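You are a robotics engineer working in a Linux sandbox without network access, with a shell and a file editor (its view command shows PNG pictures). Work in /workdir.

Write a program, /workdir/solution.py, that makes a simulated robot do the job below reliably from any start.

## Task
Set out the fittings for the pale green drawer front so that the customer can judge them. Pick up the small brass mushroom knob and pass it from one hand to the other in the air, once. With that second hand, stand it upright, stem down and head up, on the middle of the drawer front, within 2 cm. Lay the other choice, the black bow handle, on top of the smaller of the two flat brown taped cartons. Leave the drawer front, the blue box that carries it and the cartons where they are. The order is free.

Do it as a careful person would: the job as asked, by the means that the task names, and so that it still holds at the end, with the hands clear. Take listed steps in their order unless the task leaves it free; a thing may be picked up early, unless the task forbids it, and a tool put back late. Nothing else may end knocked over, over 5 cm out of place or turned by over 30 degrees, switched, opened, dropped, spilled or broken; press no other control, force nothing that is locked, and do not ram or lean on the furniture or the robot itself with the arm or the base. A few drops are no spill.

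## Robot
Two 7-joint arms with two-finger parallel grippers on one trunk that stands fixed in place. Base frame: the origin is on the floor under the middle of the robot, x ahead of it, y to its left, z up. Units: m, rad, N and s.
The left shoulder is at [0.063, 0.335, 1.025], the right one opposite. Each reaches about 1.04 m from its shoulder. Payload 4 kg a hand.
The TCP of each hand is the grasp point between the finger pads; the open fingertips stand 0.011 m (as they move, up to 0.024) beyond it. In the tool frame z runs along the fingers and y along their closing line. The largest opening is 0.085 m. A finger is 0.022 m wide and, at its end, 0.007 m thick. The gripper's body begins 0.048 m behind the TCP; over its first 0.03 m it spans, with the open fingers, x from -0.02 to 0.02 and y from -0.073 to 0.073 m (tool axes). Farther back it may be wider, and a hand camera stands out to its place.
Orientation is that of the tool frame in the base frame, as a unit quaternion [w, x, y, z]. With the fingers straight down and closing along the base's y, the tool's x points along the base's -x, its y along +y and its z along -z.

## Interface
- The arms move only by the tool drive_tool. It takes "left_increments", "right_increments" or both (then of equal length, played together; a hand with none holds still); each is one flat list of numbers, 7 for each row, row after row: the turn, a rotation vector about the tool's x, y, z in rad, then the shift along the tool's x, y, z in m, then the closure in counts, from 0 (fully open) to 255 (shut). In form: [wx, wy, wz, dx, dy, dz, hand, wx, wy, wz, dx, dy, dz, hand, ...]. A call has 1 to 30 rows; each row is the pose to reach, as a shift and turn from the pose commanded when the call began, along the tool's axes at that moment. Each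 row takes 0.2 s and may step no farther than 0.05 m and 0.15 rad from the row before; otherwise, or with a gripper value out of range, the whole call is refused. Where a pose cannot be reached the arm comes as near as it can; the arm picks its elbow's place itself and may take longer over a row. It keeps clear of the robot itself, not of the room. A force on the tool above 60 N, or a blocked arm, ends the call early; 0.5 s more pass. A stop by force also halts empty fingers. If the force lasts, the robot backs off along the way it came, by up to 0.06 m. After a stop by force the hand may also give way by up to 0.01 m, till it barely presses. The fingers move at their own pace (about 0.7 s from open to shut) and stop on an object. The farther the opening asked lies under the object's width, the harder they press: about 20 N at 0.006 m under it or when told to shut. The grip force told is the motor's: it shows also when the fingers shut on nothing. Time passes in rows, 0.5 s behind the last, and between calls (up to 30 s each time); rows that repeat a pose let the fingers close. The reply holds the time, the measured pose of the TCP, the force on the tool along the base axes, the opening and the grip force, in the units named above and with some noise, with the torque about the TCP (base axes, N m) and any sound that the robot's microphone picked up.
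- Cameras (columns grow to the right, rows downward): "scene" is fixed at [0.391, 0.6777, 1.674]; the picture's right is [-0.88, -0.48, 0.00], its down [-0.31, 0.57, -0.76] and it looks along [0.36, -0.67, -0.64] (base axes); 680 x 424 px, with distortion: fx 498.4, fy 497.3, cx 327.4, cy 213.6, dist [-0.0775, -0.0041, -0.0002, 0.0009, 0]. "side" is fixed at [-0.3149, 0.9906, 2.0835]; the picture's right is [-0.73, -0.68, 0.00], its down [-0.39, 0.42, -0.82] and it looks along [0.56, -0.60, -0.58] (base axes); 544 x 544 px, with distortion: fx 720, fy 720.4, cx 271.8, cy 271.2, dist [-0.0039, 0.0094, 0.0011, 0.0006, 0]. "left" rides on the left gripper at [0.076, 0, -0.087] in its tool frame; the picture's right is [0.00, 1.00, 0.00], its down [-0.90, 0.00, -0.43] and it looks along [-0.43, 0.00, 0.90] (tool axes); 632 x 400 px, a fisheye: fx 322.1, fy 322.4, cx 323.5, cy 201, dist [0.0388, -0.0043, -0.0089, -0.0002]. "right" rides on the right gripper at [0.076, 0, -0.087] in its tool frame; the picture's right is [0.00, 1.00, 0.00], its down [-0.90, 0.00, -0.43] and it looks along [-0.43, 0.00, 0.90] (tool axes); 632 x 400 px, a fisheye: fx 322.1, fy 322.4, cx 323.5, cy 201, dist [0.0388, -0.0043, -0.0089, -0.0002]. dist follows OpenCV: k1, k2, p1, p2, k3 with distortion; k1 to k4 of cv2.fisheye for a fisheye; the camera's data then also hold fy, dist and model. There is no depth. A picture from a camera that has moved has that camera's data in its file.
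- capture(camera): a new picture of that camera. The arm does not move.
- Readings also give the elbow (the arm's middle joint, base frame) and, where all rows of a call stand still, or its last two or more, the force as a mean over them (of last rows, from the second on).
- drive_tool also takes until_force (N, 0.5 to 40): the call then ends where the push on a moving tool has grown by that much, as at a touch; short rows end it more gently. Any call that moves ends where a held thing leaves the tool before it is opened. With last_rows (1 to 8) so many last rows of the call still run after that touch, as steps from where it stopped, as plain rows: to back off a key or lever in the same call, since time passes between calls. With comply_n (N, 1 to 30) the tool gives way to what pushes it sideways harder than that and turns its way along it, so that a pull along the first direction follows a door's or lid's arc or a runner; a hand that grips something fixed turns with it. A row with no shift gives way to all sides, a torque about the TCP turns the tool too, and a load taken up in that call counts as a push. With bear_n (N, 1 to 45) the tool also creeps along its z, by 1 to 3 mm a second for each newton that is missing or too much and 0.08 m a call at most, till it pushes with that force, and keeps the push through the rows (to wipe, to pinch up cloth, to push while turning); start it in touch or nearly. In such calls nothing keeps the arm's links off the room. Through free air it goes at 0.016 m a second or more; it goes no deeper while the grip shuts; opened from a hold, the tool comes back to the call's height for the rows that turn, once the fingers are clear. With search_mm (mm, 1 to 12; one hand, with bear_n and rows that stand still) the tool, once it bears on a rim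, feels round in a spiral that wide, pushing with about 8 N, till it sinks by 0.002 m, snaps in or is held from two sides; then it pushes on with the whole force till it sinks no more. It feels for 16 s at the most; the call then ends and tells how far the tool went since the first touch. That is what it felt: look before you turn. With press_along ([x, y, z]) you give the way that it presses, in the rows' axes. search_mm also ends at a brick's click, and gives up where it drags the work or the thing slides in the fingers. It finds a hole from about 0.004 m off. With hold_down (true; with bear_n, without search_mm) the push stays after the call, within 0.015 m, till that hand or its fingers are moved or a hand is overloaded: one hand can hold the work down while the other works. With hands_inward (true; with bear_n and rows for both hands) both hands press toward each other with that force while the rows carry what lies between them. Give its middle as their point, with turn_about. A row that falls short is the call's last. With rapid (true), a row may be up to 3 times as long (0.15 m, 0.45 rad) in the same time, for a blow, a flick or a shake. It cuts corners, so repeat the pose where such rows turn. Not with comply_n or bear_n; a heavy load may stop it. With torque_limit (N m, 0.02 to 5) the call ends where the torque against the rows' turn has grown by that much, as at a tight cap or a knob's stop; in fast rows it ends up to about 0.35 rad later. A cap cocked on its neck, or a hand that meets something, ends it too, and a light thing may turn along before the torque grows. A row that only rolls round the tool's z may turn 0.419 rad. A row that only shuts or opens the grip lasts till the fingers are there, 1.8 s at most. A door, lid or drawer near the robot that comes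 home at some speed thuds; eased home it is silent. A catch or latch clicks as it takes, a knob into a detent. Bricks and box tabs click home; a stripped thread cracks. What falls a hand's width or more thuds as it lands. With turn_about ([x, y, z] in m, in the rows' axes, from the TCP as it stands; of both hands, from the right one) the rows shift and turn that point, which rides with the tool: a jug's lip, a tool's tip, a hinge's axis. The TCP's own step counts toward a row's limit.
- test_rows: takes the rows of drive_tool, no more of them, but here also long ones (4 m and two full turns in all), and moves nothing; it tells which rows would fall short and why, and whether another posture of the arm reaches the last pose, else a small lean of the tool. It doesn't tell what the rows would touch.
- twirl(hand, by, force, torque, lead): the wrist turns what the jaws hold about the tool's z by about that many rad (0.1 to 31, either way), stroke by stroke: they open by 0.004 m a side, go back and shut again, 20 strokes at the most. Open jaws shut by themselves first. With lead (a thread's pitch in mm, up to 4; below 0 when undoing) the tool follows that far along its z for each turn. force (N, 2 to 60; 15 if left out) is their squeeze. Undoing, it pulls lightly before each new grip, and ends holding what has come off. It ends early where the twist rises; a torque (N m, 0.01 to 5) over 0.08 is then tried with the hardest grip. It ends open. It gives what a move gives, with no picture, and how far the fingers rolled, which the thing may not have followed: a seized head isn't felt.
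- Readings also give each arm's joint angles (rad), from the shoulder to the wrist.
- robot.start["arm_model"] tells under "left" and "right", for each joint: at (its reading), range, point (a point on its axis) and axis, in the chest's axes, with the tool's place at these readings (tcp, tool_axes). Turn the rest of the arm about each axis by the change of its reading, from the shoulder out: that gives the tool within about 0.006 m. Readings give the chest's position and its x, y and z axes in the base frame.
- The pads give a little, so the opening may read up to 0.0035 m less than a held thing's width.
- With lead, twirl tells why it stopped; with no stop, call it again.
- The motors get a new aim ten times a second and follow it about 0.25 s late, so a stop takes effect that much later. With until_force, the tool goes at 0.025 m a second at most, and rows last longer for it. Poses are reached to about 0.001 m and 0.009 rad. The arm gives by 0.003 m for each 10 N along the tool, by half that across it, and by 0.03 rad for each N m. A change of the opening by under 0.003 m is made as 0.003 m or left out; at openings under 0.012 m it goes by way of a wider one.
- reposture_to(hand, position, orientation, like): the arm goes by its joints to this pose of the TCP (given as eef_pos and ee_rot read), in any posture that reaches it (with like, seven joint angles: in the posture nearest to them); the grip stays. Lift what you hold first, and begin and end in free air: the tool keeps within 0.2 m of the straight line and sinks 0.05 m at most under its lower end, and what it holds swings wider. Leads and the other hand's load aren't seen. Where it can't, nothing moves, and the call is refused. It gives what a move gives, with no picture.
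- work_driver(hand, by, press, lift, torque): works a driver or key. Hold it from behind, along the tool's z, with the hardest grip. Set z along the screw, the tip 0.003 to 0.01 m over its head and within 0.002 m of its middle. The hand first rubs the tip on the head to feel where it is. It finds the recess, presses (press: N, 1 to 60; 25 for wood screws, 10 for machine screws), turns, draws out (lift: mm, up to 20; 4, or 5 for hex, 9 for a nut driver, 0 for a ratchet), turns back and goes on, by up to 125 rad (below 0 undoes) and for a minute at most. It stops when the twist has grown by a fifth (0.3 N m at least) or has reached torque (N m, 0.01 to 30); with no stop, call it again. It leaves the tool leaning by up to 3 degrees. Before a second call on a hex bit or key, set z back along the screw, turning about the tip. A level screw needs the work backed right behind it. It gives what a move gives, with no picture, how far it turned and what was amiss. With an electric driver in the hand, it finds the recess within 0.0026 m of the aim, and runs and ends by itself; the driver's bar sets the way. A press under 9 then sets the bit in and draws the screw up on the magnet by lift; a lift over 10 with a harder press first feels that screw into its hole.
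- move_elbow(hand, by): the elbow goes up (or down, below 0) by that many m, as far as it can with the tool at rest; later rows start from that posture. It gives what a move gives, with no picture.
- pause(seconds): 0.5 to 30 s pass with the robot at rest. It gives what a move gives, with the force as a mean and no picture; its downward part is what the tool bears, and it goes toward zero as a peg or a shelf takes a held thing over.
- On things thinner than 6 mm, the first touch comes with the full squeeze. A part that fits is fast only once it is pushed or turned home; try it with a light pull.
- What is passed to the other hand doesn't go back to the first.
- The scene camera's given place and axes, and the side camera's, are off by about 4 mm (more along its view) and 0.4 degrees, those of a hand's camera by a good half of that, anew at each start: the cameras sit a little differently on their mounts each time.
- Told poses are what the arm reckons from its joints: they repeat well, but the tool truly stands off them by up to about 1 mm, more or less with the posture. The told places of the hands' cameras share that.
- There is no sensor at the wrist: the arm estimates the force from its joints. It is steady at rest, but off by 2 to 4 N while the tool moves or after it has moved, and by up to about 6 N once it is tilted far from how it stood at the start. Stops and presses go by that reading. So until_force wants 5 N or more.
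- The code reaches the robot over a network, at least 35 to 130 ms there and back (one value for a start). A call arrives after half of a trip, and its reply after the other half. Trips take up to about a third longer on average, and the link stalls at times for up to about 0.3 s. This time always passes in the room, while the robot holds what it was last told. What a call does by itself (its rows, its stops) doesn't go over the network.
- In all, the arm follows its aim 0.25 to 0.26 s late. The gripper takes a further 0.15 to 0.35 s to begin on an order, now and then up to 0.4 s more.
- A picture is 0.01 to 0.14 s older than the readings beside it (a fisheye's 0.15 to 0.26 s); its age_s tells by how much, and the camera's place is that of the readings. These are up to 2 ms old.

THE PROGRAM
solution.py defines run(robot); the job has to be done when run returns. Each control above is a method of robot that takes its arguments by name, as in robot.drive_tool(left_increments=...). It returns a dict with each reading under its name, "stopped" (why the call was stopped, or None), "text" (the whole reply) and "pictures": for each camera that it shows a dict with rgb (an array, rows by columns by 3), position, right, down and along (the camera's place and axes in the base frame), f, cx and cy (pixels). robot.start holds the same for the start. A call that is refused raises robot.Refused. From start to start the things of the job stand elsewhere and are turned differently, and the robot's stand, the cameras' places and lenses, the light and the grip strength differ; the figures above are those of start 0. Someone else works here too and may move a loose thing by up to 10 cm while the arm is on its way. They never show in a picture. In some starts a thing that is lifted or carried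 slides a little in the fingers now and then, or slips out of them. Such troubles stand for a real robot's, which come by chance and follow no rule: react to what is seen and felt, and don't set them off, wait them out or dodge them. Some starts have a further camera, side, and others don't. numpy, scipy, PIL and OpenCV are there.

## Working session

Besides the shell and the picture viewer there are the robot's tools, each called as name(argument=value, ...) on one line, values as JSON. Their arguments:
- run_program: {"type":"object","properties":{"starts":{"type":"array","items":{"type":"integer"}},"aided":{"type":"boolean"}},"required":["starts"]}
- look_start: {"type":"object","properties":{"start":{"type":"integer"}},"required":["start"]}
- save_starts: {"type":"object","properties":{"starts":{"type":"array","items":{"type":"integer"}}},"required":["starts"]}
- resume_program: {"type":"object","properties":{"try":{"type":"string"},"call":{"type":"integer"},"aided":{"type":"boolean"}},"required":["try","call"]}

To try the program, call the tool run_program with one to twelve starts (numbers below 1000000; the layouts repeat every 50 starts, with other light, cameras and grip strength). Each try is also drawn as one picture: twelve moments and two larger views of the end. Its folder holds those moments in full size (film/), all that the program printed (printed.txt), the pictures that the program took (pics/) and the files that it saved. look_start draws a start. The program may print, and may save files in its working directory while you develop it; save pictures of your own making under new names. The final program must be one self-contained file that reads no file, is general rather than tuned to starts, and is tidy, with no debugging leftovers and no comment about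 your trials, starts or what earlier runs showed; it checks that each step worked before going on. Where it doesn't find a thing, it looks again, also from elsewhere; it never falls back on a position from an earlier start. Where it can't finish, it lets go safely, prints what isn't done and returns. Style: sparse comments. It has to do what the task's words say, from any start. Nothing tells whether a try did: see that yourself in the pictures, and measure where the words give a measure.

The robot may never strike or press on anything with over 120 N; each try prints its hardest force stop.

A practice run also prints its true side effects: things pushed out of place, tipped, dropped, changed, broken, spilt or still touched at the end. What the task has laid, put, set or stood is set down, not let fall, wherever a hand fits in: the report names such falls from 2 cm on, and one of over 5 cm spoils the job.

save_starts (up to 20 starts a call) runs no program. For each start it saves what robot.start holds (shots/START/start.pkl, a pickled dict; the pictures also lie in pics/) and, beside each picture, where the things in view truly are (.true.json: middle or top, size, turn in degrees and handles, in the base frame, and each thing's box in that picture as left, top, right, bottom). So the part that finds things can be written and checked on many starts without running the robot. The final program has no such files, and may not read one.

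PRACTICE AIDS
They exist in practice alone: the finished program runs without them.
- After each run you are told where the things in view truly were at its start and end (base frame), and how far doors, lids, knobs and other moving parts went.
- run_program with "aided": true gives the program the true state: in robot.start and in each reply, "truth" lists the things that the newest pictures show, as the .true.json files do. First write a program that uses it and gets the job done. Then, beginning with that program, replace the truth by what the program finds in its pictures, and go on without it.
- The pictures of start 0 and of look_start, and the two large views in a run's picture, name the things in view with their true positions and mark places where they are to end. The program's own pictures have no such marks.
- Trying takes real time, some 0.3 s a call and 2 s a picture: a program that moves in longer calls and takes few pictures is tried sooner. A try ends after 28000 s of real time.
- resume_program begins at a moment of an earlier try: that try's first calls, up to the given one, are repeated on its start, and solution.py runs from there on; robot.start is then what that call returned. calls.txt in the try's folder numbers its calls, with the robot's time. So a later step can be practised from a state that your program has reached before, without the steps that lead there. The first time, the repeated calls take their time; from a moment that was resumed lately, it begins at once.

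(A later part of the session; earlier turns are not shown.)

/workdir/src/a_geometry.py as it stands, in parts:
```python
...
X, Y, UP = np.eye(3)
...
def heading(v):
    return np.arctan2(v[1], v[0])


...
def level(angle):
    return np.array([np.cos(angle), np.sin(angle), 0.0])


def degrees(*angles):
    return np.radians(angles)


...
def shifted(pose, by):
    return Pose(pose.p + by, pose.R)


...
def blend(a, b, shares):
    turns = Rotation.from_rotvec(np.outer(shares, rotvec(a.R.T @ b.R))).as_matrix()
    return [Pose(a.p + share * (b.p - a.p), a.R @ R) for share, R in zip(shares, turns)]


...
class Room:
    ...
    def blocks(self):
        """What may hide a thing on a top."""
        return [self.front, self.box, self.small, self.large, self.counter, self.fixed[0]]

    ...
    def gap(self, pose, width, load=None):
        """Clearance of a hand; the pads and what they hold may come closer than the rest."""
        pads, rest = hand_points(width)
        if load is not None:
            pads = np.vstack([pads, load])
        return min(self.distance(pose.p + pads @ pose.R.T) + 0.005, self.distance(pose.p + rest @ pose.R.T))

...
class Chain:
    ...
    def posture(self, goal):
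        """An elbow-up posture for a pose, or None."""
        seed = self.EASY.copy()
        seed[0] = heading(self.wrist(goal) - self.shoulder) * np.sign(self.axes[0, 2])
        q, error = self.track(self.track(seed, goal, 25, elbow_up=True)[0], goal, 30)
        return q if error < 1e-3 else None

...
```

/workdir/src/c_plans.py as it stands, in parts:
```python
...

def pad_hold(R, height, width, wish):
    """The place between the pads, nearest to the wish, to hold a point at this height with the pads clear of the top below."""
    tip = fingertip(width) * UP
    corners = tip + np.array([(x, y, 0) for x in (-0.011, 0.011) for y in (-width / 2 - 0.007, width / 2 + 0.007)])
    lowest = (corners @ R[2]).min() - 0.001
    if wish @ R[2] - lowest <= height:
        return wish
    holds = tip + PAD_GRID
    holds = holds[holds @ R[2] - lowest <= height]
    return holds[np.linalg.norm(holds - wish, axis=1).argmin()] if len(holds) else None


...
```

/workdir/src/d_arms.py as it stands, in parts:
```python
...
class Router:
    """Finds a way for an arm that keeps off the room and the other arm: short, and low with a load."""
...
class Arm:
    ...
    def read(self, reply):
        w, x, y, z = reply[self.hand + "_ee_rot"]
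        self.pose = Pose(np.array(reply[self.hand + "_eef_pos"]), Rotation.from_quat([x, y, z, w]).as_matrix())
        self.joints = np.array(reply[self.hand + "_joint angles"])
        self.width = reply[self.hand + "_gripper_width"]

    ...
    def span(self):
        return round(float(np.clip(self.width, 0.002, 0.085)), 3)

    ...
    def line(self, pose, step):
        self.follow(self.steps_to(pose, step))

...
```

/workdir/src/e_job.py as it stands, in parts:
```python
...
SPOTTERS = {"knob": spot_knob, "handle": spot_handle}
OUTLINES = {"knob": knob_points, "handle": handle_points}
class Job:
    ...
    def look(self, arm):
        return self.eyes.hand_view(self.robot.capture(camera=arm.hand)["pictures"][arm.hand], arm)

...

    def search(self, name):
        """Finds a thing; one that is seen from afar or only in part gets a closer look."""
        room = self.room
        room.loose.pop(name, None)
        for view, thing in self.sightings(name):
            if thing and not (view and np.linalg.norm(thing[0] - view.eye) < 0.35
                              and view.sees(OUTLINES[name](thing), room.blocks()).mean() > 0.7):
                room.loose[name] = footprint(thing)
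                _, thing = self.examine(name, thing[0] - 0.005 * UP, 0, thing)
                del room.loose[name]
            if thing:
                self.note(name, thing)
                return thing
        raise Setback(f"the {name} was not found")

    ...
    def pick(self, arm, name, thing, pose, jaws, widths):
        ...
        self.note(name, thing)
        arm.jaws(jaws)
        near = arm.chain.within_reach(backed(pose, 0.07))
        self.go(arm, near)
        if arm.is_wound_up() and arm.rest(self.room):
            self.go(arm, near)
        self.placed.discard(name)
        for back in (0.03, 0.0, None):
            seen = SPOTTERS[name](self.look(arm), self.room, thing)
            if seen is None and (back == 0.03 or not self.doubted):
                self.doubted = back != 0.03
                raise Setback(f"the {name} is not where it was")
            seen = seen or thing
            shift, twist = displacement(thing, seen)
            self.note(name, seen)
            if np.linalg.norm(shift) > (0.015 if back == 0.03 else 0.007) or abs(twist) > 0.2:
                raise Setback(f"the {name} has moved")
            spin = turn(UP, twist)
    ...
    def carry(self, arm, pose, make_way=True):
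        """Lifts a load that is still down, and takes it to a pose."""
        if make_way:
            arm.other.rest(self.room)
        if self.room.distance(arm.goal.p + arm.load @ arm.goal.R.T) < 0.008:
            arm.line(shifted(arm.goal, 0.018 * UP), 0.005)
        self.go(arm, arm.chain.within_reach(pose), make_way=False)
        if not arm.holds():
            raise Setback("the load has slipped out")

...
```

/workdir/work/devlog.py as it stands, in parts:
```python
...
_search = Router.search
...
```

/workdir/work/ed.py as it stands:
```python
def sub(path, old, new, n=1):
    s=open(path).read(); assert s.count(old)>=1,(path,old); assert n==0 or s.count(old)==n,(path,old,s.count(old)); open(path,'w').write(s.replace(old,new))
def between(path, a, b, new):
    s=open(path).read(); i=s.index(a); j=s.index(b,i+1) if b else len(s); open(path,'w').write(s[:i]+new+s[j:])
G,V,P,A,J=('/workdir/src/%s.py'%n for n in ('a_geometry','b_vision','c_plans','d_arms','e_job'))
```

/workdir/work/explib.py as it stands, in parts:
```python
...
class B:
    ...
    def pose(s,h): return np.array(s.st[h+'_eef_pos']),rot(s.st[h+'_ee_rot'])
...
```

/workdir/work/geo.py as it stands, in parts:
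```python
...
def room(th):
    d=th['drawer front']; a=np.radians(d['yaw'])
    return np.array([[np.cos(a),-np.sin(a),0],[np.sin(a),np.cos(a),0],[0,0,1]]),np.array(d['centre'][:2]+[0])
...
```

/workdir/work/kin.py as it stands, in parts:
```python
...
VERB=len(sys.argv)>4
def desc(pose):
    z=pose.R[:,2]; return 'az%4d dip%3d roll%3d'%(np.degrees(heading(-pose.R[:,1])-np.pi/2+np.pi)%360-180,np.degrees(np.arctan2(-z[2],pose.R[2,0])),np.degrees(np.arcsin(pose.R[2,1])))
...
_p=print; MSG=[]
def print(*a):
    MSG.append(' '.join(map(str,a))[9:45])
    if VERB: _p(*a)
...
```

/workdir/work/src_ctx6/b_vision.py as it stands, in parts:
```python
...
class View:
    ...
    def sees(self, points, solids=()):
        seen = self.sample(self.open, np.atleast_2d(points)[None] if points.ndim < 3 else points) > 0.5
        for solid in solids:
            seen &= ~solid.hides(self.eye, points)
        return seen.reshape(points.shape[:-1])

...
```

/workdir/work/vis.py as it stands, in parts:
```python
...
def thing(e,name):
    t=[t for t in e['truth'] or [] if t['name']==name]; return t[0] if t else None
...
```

```bash
cd /workdir/work; cat > e41.py <<'E'
from ed import *
sub(J,'''            seen = SPOTTERS[name](self.look(arm), self.room, thing)
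            if seen is None and (back == 0.03 or not self.doubted):''','''            view = self.look(arm)
            seen = SPOTTERS[name](view, self.room, thing)
            if seen is None and self.share_in_sight(view, name, thing) > 0.5 and (back == 0.03 or not self.doubted):''')
sub(J,'''            if thing and not (view and np.linalg.norm(thing[0] - view.eye) < 0.35
                              and view.sees(OUTLINES[name](thing), room.blocks()).mean() > 0.7):''','''            if thing and not (view and np.linalg.norm(thing[0] - view.eye) < 0.35 and self.share_in_sight(view, name, thing) > 0.7):''')
sub(J,'''    def search(self, name):''','''    def share_in_sight(self, view, name, thing):
        return view.sees(OUTLINES[name](thing), self.room.blocks()).mean()

    def search(self, name):''')
sub(J,'''            arm.line(shifted(arm.goal, 0.018 * UP), 0.005)
''','''            arm.line(plan_lift(self.room, arm.goal, arm.span(), arm.load), 0.005)
''')
sub(P,'''def pad_hold(''','''def plan_lift(room, pose, width, load):
    """Straight up for choice; aslant where something hangs over the hand."""
    ways = [0 * X] + [level(heading(pose.R[:, 1]) + a) for a in degrees(90, -90, 45, -45, 135, -135)]
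    lifts = [shifted(pose, rise * UP + 0.02 * way) for rise in (0.018, 0.007) for way in ways]
    return max(lifts, key=lambda lift: min(0.005, *(room.gap(step, width, load) for step in blend(pose, lift, (0.5, 1)))))


def pad_hold(''')
sub('kin.py','''AREAS={''','''_search=Router.search
def search(self,*a):
    t=time.time(); r=_search(self,*a)
    if r is None and VERB: _p('   NO ROUTE',self.arm.hand,self.margin,'from',self.ends[0].p,desc(self.ends[0]),self.arm.joints.round(1),'to',self.ends[1].p,desc(self.ends[1]),self.chain.posture(self.ends[1]),'spacing %.3f'%self.goal_spacing,'gaps',np.round(self.end_gaps,3),'t%.1f'%(time.time()-t))
    return r
Router.search=search
AREAS={''')
E
python3 e41.py; export OMP_NUM_THREADS=1; (python3 kin.py giver 17 18 v > o1.txt 2>&1;python3 kin.py giver 13 14 v >> o1.txt 2>&1; python3 kin.py giver 6 7 v >> o1.txt 2>&1 ) & (for s in 110 112 115 109; do python3 kin.py taker $s $((s+1)) v; done > o2.txt 2>&1); wait; cat o1.txt o2.txt | cut -c1-280
```

```text
   left grips az  30 dip 24 roll  0 [0.001 0.    0.014] [0.676 0.    0.737] [ 0.9  1.1  0.   0.8  1.1  1.3 -1.8]
   NO ROUTE left 0.017 from [ 0.705 -0.067  1.014] az  30 dip 25 roll  0 [ 0.9  1.1  0.   0.8  1.1  1.4 -1.8] to [ 0.488 -0.223  0.909] az -72 dip 26 roll  0 [ 0.545  0.809 -0.217  1.845  0.781 -0.63  -0.25 ] spacing 0.297 gaps [0.01  0.021] t6.4
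   NO ROUTE left 0.011 from [ 0.705 -0.067  1.014] az  30 dip 25 roll  0 [ 0.9  1.1  0.   0.8  1.1  1.4 -1.8] to [ 0.488 -0.223  0.909] az -72 dip 26 roll  0 [ 0.545  0.809 -0.217  1.845  0.781 -0.63  -0.25 ] spacing 0.297 gaps [0.01  0.021] t6.4
   NO ROUTE left 0.017 from [ 0.705 -0.067  1.014] az  30 dip 25 roll  0 [ 0.9  1.1  0.   0.8  1.1  1.4 -1.8] to [ 0.488 -0.223  0.909] az -72 dip 26 roll  0 [ 0.545  0.809 -0.217  1.845  0.781 -0.63  -0.25 ] spacing 0.297 gaps [0.01  0.021] t6.3
   NO ROUTE left 0.011 from [ 0.705 -0.067  1.014] az  30 dip 25 roll  0 [ 0.9  1.1  0.   0.8  1.1  1.4 -1.8] to [ 0.488 -0.223  0.909] az -72 dip 26 roll  0 [ 0.545  0.809 -0.217  1.845  0.781 -0.63  -0.25 ] spacing 0.297 gaps [0.01  0.021] t6.6
   landed, fall 0.053 [-0.106 -0.07  -0.132] [ 0.757 -0.58   0.301]
Setback: left hand: no free way
   left grips az  -7 dip 19 roll  0 [0.002 0.    0.016] [0.643 0.    0.766] [ 0.8  0.8  0.   1.7  2.3  0.8 -2.7]
   NO ROUTE left 0.017 from [ 0.698 -0.036  0.957] az  -7 dip 20 roll  0 [ 0.8  0.8  0.   1.7  2.2  0.7 -2.7] to [ 0.491 -0.22   0.908] az -92 dip 22 roll  0 [-0.051  1.332 -1.196  1.578 -0.111  0.174  1.497] spacing 0.307 gaps [0.004 0.021] t4.9
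   NO ROUTE left 0.011 from [ 0.698 -0.036  0.957] az  -7 dip 20 roll  0 [ 0.8  0.8  0.   1.7  2.2  0.7 -2.7] to [ 0.491 -0.22   0.908] az -92 dip 22 roll  0 [-0.051  1.332 -1.196  1.578 -0.111  0.174  1.497] spacing 0.307 gaps [0.004 0.021] t4.7
   NO ROUTE left 0.017 from [ 0.698 -0.036  0.957] az  -7 dip 20 roll  0 [ 0.8  0.8  0.   1.7  2.2  0.7 -2.7] to [ 0.491 -0.22   0.908] az -92 dip 22 roll  0 [-0.051  1.332 -1.196  1.578 -0.111  0.174  1.497] spacing 0.307 gaps [0.004 0.021] t4.8
   NO ROUTE left 0.011 from [ 0.698 -0.036  0.957] az  -7 dip 20 roll  0 [ 0.8  0.8  0.   1.7  2.2  0.7 -2.7] to [ 0.491 -0.22   0.908] az -92 dip 22 roll  0 [-0.051  1.332 -1.196  1.578 -0.111  0.174  1.497] spacing 0.307 gaps [0.004 0.021] t4.6
   landed, fall -0.001 [-0.106 -0.068 -0.132] [ 0.946 -0.123  0.301]
Setback: left hand: no free way
   left grips az   2 dip 24 roll  0 [0.001 0.    0.015] [0.679 0.    0.734] [ 0.9  0.8  0.1  1.6  1.8  0.7 -2.4]
   landed, fall -0.001 [-0.325 -0.263 -0.182] [ 0.801 -0.518  0.301]
   NO ROUTE left 0.03 from [ 0.475 -0.095  0.98 ] az -82 dip 43 roll  0 [-0.1  0.7 -1.   1.8  3.  -0.4 -2.1] to [ 0.483 -0.225  0.965] az -32 dip 80 roll  0 [ 0.953  0.916  0.021  0.691  0.046  1.372 -0.373] spacing 0.070 gaps [0.058 0.046] t4.3
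   NO ROUTE left 0.011 from [ 0.475 -0.095  0.98 ] az -82 dip 43 roll  0 [-0.1  0.7 -1.   1.8  3.  -0.4 -2.1] to [ 0.483 -0.225  0.965] az -32 dip 80 roll  0 [ 0.953  0.916  0.021  0.691  0.046  1.372 -0.373] spacing 0.070 gaps [0.058 0.046] t4.3
   NO ROUTE left 0.03 from [ 0.475 -0.095  0.98 ] az -82 dip 43 roll  0 [-0.1  0.7 -1.   1.8  3.  -0.4 -2.1] to [0.478 0.397 1.305] az   8 dip 32 roll  0 [-0.163 -0.363  0.011  1.772 -0.027  0.72   0.036] spacing 0.498 gaps [0.058 0.058] t5.6
   NO ROUTE left 0.011 from [ 0.475 -0.095  0.98 ] az -82 dip 43 roll  0 [-0.1  0.7 -1.   1.8  3.  -0.4 -2.1] to [0.478 0.397 1.305] az   8 dip 32 roll  0 [-0.163 -0.363  0.011  1.772 -0.027  0.72   0.036] spacing 0.498 gaps [0.058 0.058] t5.8
Setback: left hand: no free way
   left grips az -32 dip 29 roll  0 [0.    0.    0.014] [ 0.737 -0.     0.676] [ 0.8  0.9 -0.4  1.8  2.2  0.9 -2.4]
   landed, fall -0.001 [-0.325 -0.263 -0.182] [ 0.763 -0.572  0.301]
   left grips az -36 dip 29 roll  0 [0.    0.    0.014] [ 0.737 -0.     0.676] [ 0.8  0.8 -0.5  1.8  2.4  0.8 -2.4]
   landed, fall -0.001 [-0.325 -0.263 -0.182] [ 0.763 -0.572  0.301]
   left grips az -36 dip 29 roll  0 [0.    0.    0.014] [ 0.737 -0.     0.676] [ 0.8  0.8 -0.5  1.8  2.4  0.8 -2.4]
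   landed, fall -0.001 [-0.325 -0.263 -0.182] [ 0.763 -0.572  0.301]
   left grips az -36 dip 29 roll  0 [0.    0.    0.014] [ 0.737 -0.     0.676] [ 0.8  0.8 -0.5  1.8  2.4  0.8 -2.4]
   landed, fall -0.001 [-0.325 -0.263 -0.182] [ 0.763 -0.572  0.301]
   left grips az -36 dip 29 roll  0 [0.    0.    0.014] [ 0.737 -0.     0.676] [ 0.8  0.8 -0.5  1.8  2.4  0.8 -2.4]
   landed, fall -0.001 [-0.325 -0.263 -0.182] [ 0.763 -0.572  0.301]
   left grips az -36 dip 29 roll  0 [0.    0.    0.014] [ 0.737 -0.     0.676] [ 0.8  0.8 -0.5  1.8  2.4  0.8 -2.4]
   landed, fall -0.001 [-0.325 -0.263 -0.182] [ 0.763 -0.572  0.301]
   left grips az -36 dip 29 roll  0 [0.    0.    0.014] [ 0.737 -0.     0.676] [ 0.8  0.8 -0.5  1.8  2.4  0.8 -2.4]
   landed, fall -0.001 [-0.325 -0.263 -0.182] [ 0.763 -0.572  0.301]
   left grips az -36 dip 29 roll  0 [0.    0.    0.014] [ 0.737 -0.     0.676] [ 0.8  0.8 -0.5  1.8  2.4  0.8 -2.4]
   landed, fall -0.001 [-0.325 -0.263 -0.182] [ 0.763 -0.572  0.301]
   left grips az -36 dip 29 roll  0 [0.    0.    0.014] [ 0.737 -0.     0.676] [ 0.8  0.8 -0.5  1.8  2.4  0.8 -2.4]
   landed, fall -0.001 [-0.325 -0.263 -0.182] [ 0.763 -0.572  0.301]
   left grips az -36 dip 29 roll  0 [0.    0.    0.014] [ 0.737 -0.     0.676] [ 0.8  0.8 -0.5  1.8  2.4  0.8 -2.4]
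   landed, fall -0.001 [-0.325 -0.263 -0.182] [ 0.763 -0.572  0.301]
   left grips az -36 dip 29 roll  0 [0.    0.    0.014] [ 0.737 -0.     0.676] [ 0.8  0.8 -0.5  1.8  2.4  0.8 -2.4]
   landed, fall -0.001 [-0.325 -0.263 -0.182] [ 0.763 -0.572  0.301]
   left grips az -36 dip 29 roll  0 [0.    0.    0.014] [ 0.737 -0.     0.676] [ 0.8  0.8 -0.5  1.8  2.4  0.8 -2.4]
   landed, fall -0.001 [-0.325 -0.263 -0.182] [ 0.763 -0.572  0.301]
   left grips az -36 dip 29 roll  0 [0.    0.    0.014] [ 0.737 -0.     0.676] [ 0.8  0.8 -0.5  1.8  2.4  0.8 -2.4]
   landed, fall -0.001 [-0.325 -0.263 -0.182] [ 0.763 -0.572  0.301]
   left grips az -36 dip 29 roll  0 [0.    0.    0.014] [ 0.737 -0.     0.676] [ 0.8  0.8 -0.5  1.8  2.4  0.8 -2.4]
   landed, fall -0.001 [-0.325 -0.263 -0.182] [ 0.763 -0.572  0.301]
   left grips az -36 dip 29 roll  0 [0.    0.    0.014] [ 0.737 -0.     0.676] [ 0.8  0.8 -0.5  1.8  2.4  0.8 -2.4]
   landed, fall -0.001 [-0.325 -0.263 -0.182] [ 0.763 -0.572  0.301]
   left grips az -36 dip 29 roll  0 [0.    0.    0.014] [ 0.737 -0.     0.676] [ 0.8  0.8 -0.5  1.8  2.4  0.8 -2.4]
   landed, fall -0.001 [-0.325 -0.263 -0.182] [ 0.763 -0.572  0.301]
   left grips az -36 dip 29 roll  0 [0.    0.    0.014] [ 0.737 -0.     0.676] [ 0.8  0.8 -0.5  1.8  2.4  0.8 -2.4]
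   landed, fall -0.001 [-0.325 -0.263 -0.182] [ 0.763 -0.572  0.301]
   left grips az -36 dip 29 roll  0 [0.    0.    0.014] [ 0.737 -0.     0.676] [ 0.8  0.8 -0.5  1.8  2.4  0.8 -2.4]
   landed, fall -0.001 [-0.325 -0.263 -0.182] [ 0.763 -0.572  0.301]
   left grips az -36 dip 29 roll  0 [0.    0.    0.014] [ 0.737 -0.     0.676] [ 0.8  0.8 -0.5  1.8  2.4  0.8 -2.4]
   landed, fall -0.001 [-0.325 -0.263 -0.182] [ 0.763 -0.572  0.301]
   left grips az -36 dip 29 roll  0 [0.    0.    0.014] [ 0.737 -0.     0.676] [ 0.8  0.8 -0.5  1.8  2.4  0.8 -2.4]
   landed, fall -0.001 [-0.325 -0.263 -0.182] [ 0.763 -0.572  0.301]
   left grips az -36 dip 29 roll  0 [0.    0.    0.014] [ 0.737 -0.     0.676] [ 0.8  0.8 -0.5  1.8  2.4  0.8 -2.4]
   landed, fall -0.001 [-0.325 -0.263 -0.182] [ 0.763 -0.572  0.301]
17 L17 FAIL under [-0.325 -0.263 -0.182] ly-36  picks 24 slips 0 calls 376 gap 4.2 arm 175  t114 ['left hand: no free way']
   left grips az -28 dip 19 roll  0 [-0.001 -0.     0.01 ] [ 0.073 -0.731 -0.679] [-0.1  0.9 -0.9  1.8 -0.4 -0.7  0.9]
   landed, fall 0.001 [-0.35  -0.276 -0.182] [0.674 0.675 0.301]
   left grips az  45 dip119 roll  0 [0.001 0.    0.012] [ 0.676 -0.    -0.737] [ 0.8  1.   0.3  0.8 -0.8  1.5 -1.3]
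   landed, fall -0.001 [-0.35  -0.28  -0.175] [0. 0. 1.]
   left grips az -52 dip 90 roll  0 [0.    0.    0.011] [-0. -0. -1.] [ 1.1  1.   0.6  0.7 -0.5  1.5  0.2]
   NO ROUTE right 0.03 from [ 0.617 -0.418  1.225] az  -8 dip 50 roll  0 [ 0.1  0.1  0.3  1.4 -0.1  0.9  0.1] to [0.714 0.03  1.156] az  45 dip 22 roll 47 [ 0.589  0.444  0.125  1.693  0.128 -0.305  0.705] spacing -0.047 gaps [0.058 0.046] t0.0
   NO ROUTE right 0.011 from [ 0.617 -0.418  1.225] az  -8 dip 50 roll  0 [ 0.1  0.1  0.3  1.4 -0.1  0.9  0.1] to [0.714 0.03  1.156] az  45 dip 22 roll 47 [ 0.589  0.444  0.125  1.693  0.128 -0.305  0.705] spacing -0.047 gaps [0.058 0.046] t0.0
   right grips az  45 dip 22 roll 47 [0.004 0.    0.013] [ 0.97  -0.    -0.242] [ 0.9  0.7  0.8  1.4  0.8 -0.4 -0.4]
   landed, fall -0.001 [-0.007 -0.004  0.022] [0. 0. 1.]
13 L13 OK   under [-0.09  -0.066 -0.077] ly101 P picks 4 slips 0 calls 62 gap 4.8 arm 109  t9 []
   left grips az  11 dip 24 roll  0 [-0.009  0.     0.02 ] [-0.906 -0.     0.423] [ 0.9  0.9  0.   1.1  1.3  0.9 -1.9]
   NO ROUTE left 0.017 from [ 0.727 -0.085  1.003] az  11 dip 25 roll  0 [ 0.9  0.9  0.   1.1  1.3  0.9 -1.9] to [0.685 0.195 0.959] az -49 dip 24 roll  0 [-0.847  1.129 -1.223  1.811  0.062  0.057  1.15 ] spacing 0.605 gaps [0.007 0.011] t3.5
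   NO ROUTE left 0.011 from [ 0.727 -0.085  1.003] az  11 dip 25 roll  0 [ 0.9  0.9  0.   1.1  1.3  0.9 -1.9] to [0.685 0.195 0.959] az -49 dip 24 roll  0 [-0.847  1.129 -1.223  1.811  0.062  0.057  1.15 ] spacing 0.605 gaps [0.007 0.011] t3.6
   NO ROUTE left 0.017 from [ 0.727 -0.085  1.003] az  11 dip 25 roll  0 [ 0.9  0.9  0.   1.1  1.3  0.9 -1.9] to [0.685 0.195 0.959] az -49 dip 24 roll  0 [-0.847  1.129 -1.223  1.811  0.062  0.057  1.15 ] spacing 0.605 gaps [0.007 0.011] t3.5
   NO ROUTE left 0.011 from [ 0.727 -0.085  1.003] az  11 dip 25 roll  0 [ 0.9  0.9  0.   1.1  1.3  0.9 -1.9] to [0.685 0.195 0.959] az -49 dip 24 roll  0 [-0.847  1.129 -1.223  1.811  0.062  0.057  1.15 ] spacing 0.605 gaps [0.007 0.011] t3.6
   landed, fall -0.001 [-0.079 -0.112 -0.088] [-0. -0. -1.]
Setback: left hand: no free way
   left grips az  22 dip 34 roll  0 [-0.009  0.     0.021] [-0.819  0.     0.574] [ 0.8  1.1 -0.1  0.7  1.1  1.2 -1.6]
   landed, fall -0.001 [-0.125  0.154 -0.143] [-0. -0. -1.]
   left grips az -13 dip 90 roll  0 [ 0.   -0.    0.02] [ 0. -0.  1.] [ 0.1  1.  -0.3  0.7  0.3  1.5 -0.1]
   right grips az -98 dip122 roll-72 [ 0.003 -0.     0.013] [ 0.97  -0.    -0.242] [ 0.7  0.6  0.4  1.5 -2.7  0.3  0.8]
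   landed, fall -0.001 [-0.007 -0.003  0.022] [0. 0. 1.]
6 L6 OK   under [-0.06  -0.108 -0.088] inv P picks 4 slips 0 calls 63 gap 5.1 arm 123  t25 ['left hand: no free way']
   right grips az  29 dip 34 roll  0 [-0.009 -0.     0.021] [-0.819 -0.     0.574] [ 0.4  0.8 -0.2  1.   0.3  0.4 -0.2]
   landed, fall -0.000 [-0.295 -0.284 -0.182] [-0.73  -0.614  0.301]
   right grips az-139 dip 89 roll  0 [-0.    -0.     0.011] [ 0.954 -0.    -0.301] [ 0.4  0.6  0.2  1.6 -0.1  1.  -2.6]
   NO ROUTE right 0.017 from [ 0.525 -0.204  0.914] az-139 dip 90 roll  0 [ 0.4  0.5  0.2  1.6 -0.1  1.  -2.6] to [0.807 0.068 1.11 ] az  52 dip 17 roll  0 [-0.083  0.942 -0.842  1.141 -0.605  0.227  1.34 ] spacing 0.392 gaps [0.021 0.017] t6.0
   NO ROUTE right 0.011 from [ 0.525 -0.204  0.914] az-139 dip 90 roll  0 [ 0.4  0.5  0.2  1.6 -0.1  1.  -2.6] to [0.807 0.068 1.11 ] az  52 dip 17 roll  0 [-0.083  0.942 -0.842  1.141 -0.605  0.227  1.34 ] spacing 0.392 gaps [0.021 0.017] t6.2
   NO ROUTE right 0.017 from [ 0.525 -0.204  0.914] az-139 dip 90 roll  0 [ 0.4  0.5  0.2  1.6 -0.1  1.  -2.6] to [0.807 0.068 1.11 ] az  52 dip 17 roll  0 [-0.083  0.942 -0.842  1.141 -0.605  0.227  1.34 ] spacing 0.392 gaps [0.021 0.017] t6.0
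   NO ROUTE right 0.011 from [ 0.525 -0.204  0.914] az-139 dip 90 roll  0 [ 0.4  0.5  0.2  1.6 -0.1  1.  -2.6] to [0.807 0.068 1.11 ] az  52 dip 17 roll  0 [-0.083  0.942 -0.842  1.141 -0.605  0.227  1.34 ] spacing 0.392 gaps [0.021 0.017] t6.3
   landed, fall 0.000 [-0.295 -0.284 -0.182] [-0.73  -0.614  0.301]
Setback: right hand: no free way
   NO ROUTE right 0.03 from [ 0.525 -0.204  0.966] az-139 dip 90 roll  0 [-0.3  0.7 -1.1  1.5  0.7  1.3  3. ] to [ 0.478 -0.397  1.305] az  -8 dip 32 roll  0 [-0.163 -0.363  0.01   1.772 -0.026  0.72   0.035] spacing 0.544 gaps [0.048 0.058] t4.8
   NO ROUTE right 0.011 from [ 0.525 -0.204  0.966] az-139 dip 90 roll  0 [-0.3  0.7 -1.1  1.5  0.7  1.3  3. ] to [ 0.478 -0.397  1.305] az  -8 dip 32 roll  0 [-0.163 -0.363  0.01   1.772 -0.026  0.72   0.035] spacing 0.544 gaps [0.048 0.058] t4.7
   right grips az-139 dip 89 roll  0 [-0.    -0.     0.011] [ 0.954  0.    -0.301] [-0.3  0.8 -1.1  1.6  0.7  1.2  3. ]
   landed, fall -0.001 [-0.007 -0.004  0.022] [0. 0. 1.]
110 L10 OK   front [-0.003  0.018  0.004] inv P picks 3 slips 0 calls 51 gap 6.2 arm 116  t41 ['right hand: no free way']
   right grips az  94 dip 24 roll  0 [ 0.002 -0.     0.017] [ 0.581 -0.613  0.535] [ 0.5  1.2 -0.5  0.2 -0.5  1.2  1.2]
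   landed, fall 0.001 [-0.226 -0.281 -0.182] [0.879 0.37  0.301]
   NO ROUTE right 0.03 from [ 0.544 -0.001  0.966] az  22 dip 90 roll  0 [ 0.1  1.2 -1.6  1.  -1.9 -1.8  2.3] to [ 0.478 -0.397  1.305] az  -8 dip 32 roll  0 [-0.163 -0.362  0.01   1.772 -0.025  0.72   0.034] spacing 0.525 gaps [0.048 0.058] t5.2
   NO ROUTE right 0.011 from [ 0.544 -0.001  0.966] az  22 dip 90 roll  0 [ 0.1  1.2 -1.6  1.  -1.9 -1.8  2.3] to [ 0.478 -0.397  1.305] az  -8 dip 32 roll  0 [-0.163 -0.362  0.01   1.772 -0.025  0.72   0.034] spacing 0.525 gaps [0.048 0.058] t5.2
   right grips az  22 dip 90 roll  0 [0.    0.    0.011] [ 0.954  0.    -0.301] [ 0.1  1.3 -1.6  1.2 -1.9 -1.7  2.3]
   landed, fall -0.001 [-0.006 -0.005  0.022] [0. 0. 1.]
   NO ROUTE right 0.03 from [0.717 0.213 1.113] az  52 dip 17 roll  0 [ 0.1  1.3 -1.7  1.2 -1.1 -0.6  2.5] to [ 0.478 -0.397  1.305] az  -8 dip 32 roll  0 [-0.163 -0.362  0.01   1.772 -0.025  0.72   0.034] spacing 0.525 gaps [0.032 0.058] t6.3
   NO ROUTE right 0.011 from [0.717 0.213 1.113] az  52 dip 17 roll  0 [ 0.1  1.3 -1.7  1.2 -1.1 -0.6  2.5] to [ 0.478 -0.397  1.305] az  -8 dip 32 roll  0 [-0.163 -0.362  0.01   1.772 -0.025  0.72   0.034] spacing 0.525 gaps [0.032 0.058] t6.1
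   NO ROUTE left 0.03 from [0.61  0.418 1.225] az   8 dip 50 roll  0 [-0.2  0.1  0.   1.4 -0.   0.9  0. ] to [0.64  0.217 1.177] az  25 dip 43 roll  0 [ 0.569  0.284  0.088  1.416  0.73   1.019 -1.191] spacing -0.002 gaps [0.058 0.058] t0.0
   NO ROUTE left 0.011 from [0.61  0.418 1.225] az   8 dip 50 roll  0 [-0.2  0.1  0.   1.4 -0.   0.9  0. ] to [0.64  0.217 1.177] az  25 dip 43 roll  0 [ 0.569  0.284  0.088  1.416  0.73   1.019 -1.191] spacing -0.002 gaps [0.058 0.058] t0.0
   NO ROUTE left 0.03 from [0.61  0.418 1.225] az   8 dip 50 roll  0 [-0.2  0.1  0.   1.4 -0.   0.9  0. ] to [0.64  0.217 1.177] az  25 dip 43 roll  0 [ 0.569  0.284  0.088  1.416  0.73   1.019 -1.191] spacing -0.002 gaps [0.058 0.058] t0.0
   NO ROUTE left 0.011 from [0.61  0.418 1.225] az   8 dip 50 roll  0 [-0.2  0.1  0.   1.4 -0.   0.9  0. ] to [0.64  0.217 1.177] az  25 dip 43 roll  0 [ 0.569  0.284  0.088  1.416  0.73   1.019 -1.191] spacing -0.002 gaps [0.058 0.058] t0.0
Setback: left hand: no free way
   NO ROUTE right 0.03 from [0.717 0.213 1.113] az  52 dip 17 roll  0 [ 0.1  1.3 -1.7  1.2 -1.1 -0.6  2.5] to [ 0.478 -0.397  1.305] az  -8 dip 32 roll  0 [-0.163 -0.362  0.01   1.772 -0.025  0.72   0.034] spacing 0.579 gaps [0.032 0.058] t6.2
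   NO ROUTE right 0.011 from [0.717 0.213 1.113] az  52 dip 17 roll  0 [ 0.1  1.3 -1.7  1.2 -1.1 -0.6  2.5] to [ 0.478 -0.397  1.305] az  -8 dip 32 roll  0 [-0.163 -0.362  0.01   1.772 -0.025  0.72   0.034] spacing 0.579 gaps [0.032 0.058] t6.2
   NO ROUTE right 0.03 from [0.717 0.213 1.113] az  52 dip 17 roll  0 [ 0.1  1.3 -1.7  1.2 -1.1 -0.6  2.5] to [ 0.478 -0.397  1.305] az  -8 dip 32 roll  0 [-0.163 -0.362  0.01   1.772 -0.025  0.72   0.034] spacing 0.451 gaps [0.032 0.058] t6.5
   NO ROUTE right 0.011 from [0.717 0.213 1.113] az  52 dip 17 roll  0 [ 0.1  1.3 -1.7  1.2 -1.1 -0.6  2.5] to [ 0.478 -0.397  1.305] az  -8 dip 32 roll  0 [-0.163 -0.362  0.01   1.772 -0.025  0.72   0.034] spacing 0.451 gaps [0.032 0.058] t6.5
   NO ROUTE right 0.03 from [0.717 0.213 1.113] az  52 dip 17 roll  0 [ 0.1  1.3 -1.7  1.2 -1.1 -0.6  2.5] to [ 0.478 -0.397  1.305] az  -8 dip 32 roll  0 [-0.163 -0.362  0.01   1.772 -0.025  0.72   0.034] spacing 0.451 gaps [0.032 0.058] t6.5
   NO ROUTE right 0.011 from [0.717 0.213 1.113] az  52 dip 17 roll  0 [ 0.1  1.3 -1.7  1.2 -1.1 -0.6  2.5] to [ 0.478 -0.397  1.305] az  -8 dip 32 roll  0 [-0.163 -0.362  0.01   1.772 -0.025  0.72   0.034] spacing 0.451 gaps [0.032 0.058] t6.3
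   NO ROUTE right 0.03 from [0.717 0.213 1.113] az  52 dip 17 roll  0 [ 0.1  1.3 -1.7  1.2 -1.1 -0.6  2.5] to [ 0.478 -0.397  1.305] az  -8 dip 32 roll  0 [-0.163 -0.362  0.01   1.772 -0.025  0.72   0.034] spacing 0.451 gaps [0.032 0.058] t6.4
   NO ROUTE right 0.011 from [0.717 0.213 1.113] az  52 dip 17 roll  0 [ 0.1  1.3 -1.7  1.2 -1.1 -0.6  2.5] to [ 0.478 -0.397  1.305] az  -8 dip 32 roll  0 [-0.163 -0.362  0.01   1.772 -0.025  0.72   0.034] spacing 0.451 gaps [0.032 0.058] t6.7
112 L12 FAIL front [-0.006 -0.005  0.022] up P picks 2 slips 0 calls 37 gap 6.0 arm 163  t79 ['left hand: no free way']
   right grips az  21 dip 24 roll  0 [-0.001 -0.     0.011] [-0.036 -0.613 -0.789] [ 0.8  1.2 -0.1  0.6  1.1  0.5 -1.2]
   landed, fall 0.001 [-0.054 -0.363 -0.182] [-0.954 -0.009  0.301]
   NO ROUTE right 0.03 from [ 0.716 -0.283  0.966] az-179 dip 89 roll  0 [ 0.1  1.   0.1  0.6  3.  -1.6 -0. ] to [ 0.478 -0.397  1.305] az  -8 dip 32 roll  0 [-0.163 -0.363  0.011  1.772 -0.027  0.721  0.036] spacing 0.530 gaps [0.039 0.058] t9.8
   NO ROUTE right 0.011 from [ 0.716 -0.283  0.966] az-179 dip 89 roll  0 [ 0.1  1.   0.1  0.6  3.  -1.6 -0. ] to [ 0.478 -0.397  1.305] az  -8 dip 32 roll  0 [-0.163 -0.363  0.011  1.772 -0.027  0.721  0.036] spacing 0.530 gaps [0.039 0.058] t9.4
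   right grips az-179 dip 89 roll  0 [-0.     0.     0.011] [ 0.954 -0.    -0.301] [ 0.1  1.   0.1  0.8  3.  -1.4 -0. ]
   landed, fall -0.001 [-0.007 -0.004  0.022] [0. 0. 1.]
115 L15 OK   left [ 0.018  0.228 -0.077] ly161 P picks 2 slips 0 calls 35 gap 6.0 arm 112  t24 []
   right grips az  20 dip 19 roll  0 [0.    0.    0.013] [-0.039  0.    -0.999] [ 0.8  0.9 -0.   1.4  2.1  0.5 -2.3]
   landed, fall -0.001 [-0.07  -0.34  -0.175] [0. 0. 1.]
   right grips az  40 dip 24 roll  0 [0.002 0.    0.013] [ 0.906 -0.    -0.423] [-0.1  0.9  0.   1.8  1.1 -0.9 -0.5]
   landed, fall -0.001 [-0.007 -0.004  0.022] [0. 0. 1.]
109 L9 OK   under [-0.086  0.062 -0.077] ly-149 P picks 2 slips 0 calls 39 gap 6.1 arm 112  t7 []
```

```bash
cd /workdir/work; cat > t41.py <<'E'
import glob,re,sys
for d in sorted(glob.glob('/workdir/runs/0[12][0-9]_*')):
    r=int(d.split('/')[-1][:3])
    if r<int(sys.argv[1]) or r in (19,20): continue
    try: L=open(d+'/dev.txt').read().split('\n')
    except: continue
    passed=False; knob=False
    for i,l in enumerate(L):
        if 'pick_knob' in l: knob=True
        if 'withdraw<pass_knob' in l: passed=True
        if knob and (('left the tool' in l and not l.startswith('!!')) or 'slipped out' in l):
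            nxt=next((x for x in L[i:] if 'spot_knob' in x and ' at ' in x),'')
            m=re.search(r'at (\[.*?\]) tilt (\d+) az (-?\d+)',nxt)
            print(d.split('/')[-1],'P' if passed else '-',' '.join(l.split()[2:4])[:34],re.search(r'\[[^]]*\]',l).group(0) if '[' in l else '','->',m and m.groups())
E
python3 t41.py 15; ls -d ../runs/01[5678]* ../runs/021* | wc -l
```

```text
015_start12 - L route<go<carry [0.802, 0.486, 1.022] -> ('[0.845 0.507 0.987]', '73', '-126')
015_start12 - L line<carry<pass_knob [0.706, 0.455, 1.026] -> ('[0.707 0.455 0.988]', '0', '0')
015_start2 - L line<carry<pass_knob [0.693, 0.373, 0.97] -> ('[0.693 0.382 0.933]', '0', '0')
015_start2 - L route<go<carry [0.746, 0.256, 1.087] -> ('[0.734 0.277 0.987]', '73', '-113')
015_start29 - R route<go<carry [0.801, -0.36, 1.022] -> ('[ 0.817 -0.358  0.987]', '73', '127')
016_start24 P R route<go<carry [0.802, 0.012, 1.109] -> ('[8.000e-01 1.000e-03 1.079e+00]', '73', '-146')
016_start32 - L route<go<carry [0.698, 0.354, 0.973] -> ('[0.698 0.357 0.933]', '0', '0')
018_start16 - L route<go<carry [0.712, 0.451, 1.027] -> ('[0.732 0.457 0.988]', '0', '0')
018_start33 - L route<go<carry [0.723, 0.404, 1.027] -> ('[0.757 0.409 0.987]', '72', '144')
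018_start36 - L route<go<carry [0.743, 0.372, 1.023] -> ('[0.796 0.368 0.987]', '73', '-170')
021_start42 P R route<go<carry [0.804, 0.164, 1.11] -> ('[0.82  0.166 1.08 ]', '0', '0')
021_start42 P R withdraw<back_off [0.798, 0.154, 1.112] -> ('[0.82  0.166 1.08 ]', '0', '0')
021_start43 - L route<go<carry [0.788, 0.408, 1.026] -> ('[0.835 0.412 0.988]', '0', '0')
021_start43 - L route<go<carry [0.688, 0.404, 1.014] -> ('[0.687 0.397 0.932]', '73', '-166')
021_start47 - L route<go<carry [0.743, 0.356, 1.024] -> ('[0.794 0.35  0.988]', '0', '0')
54
```

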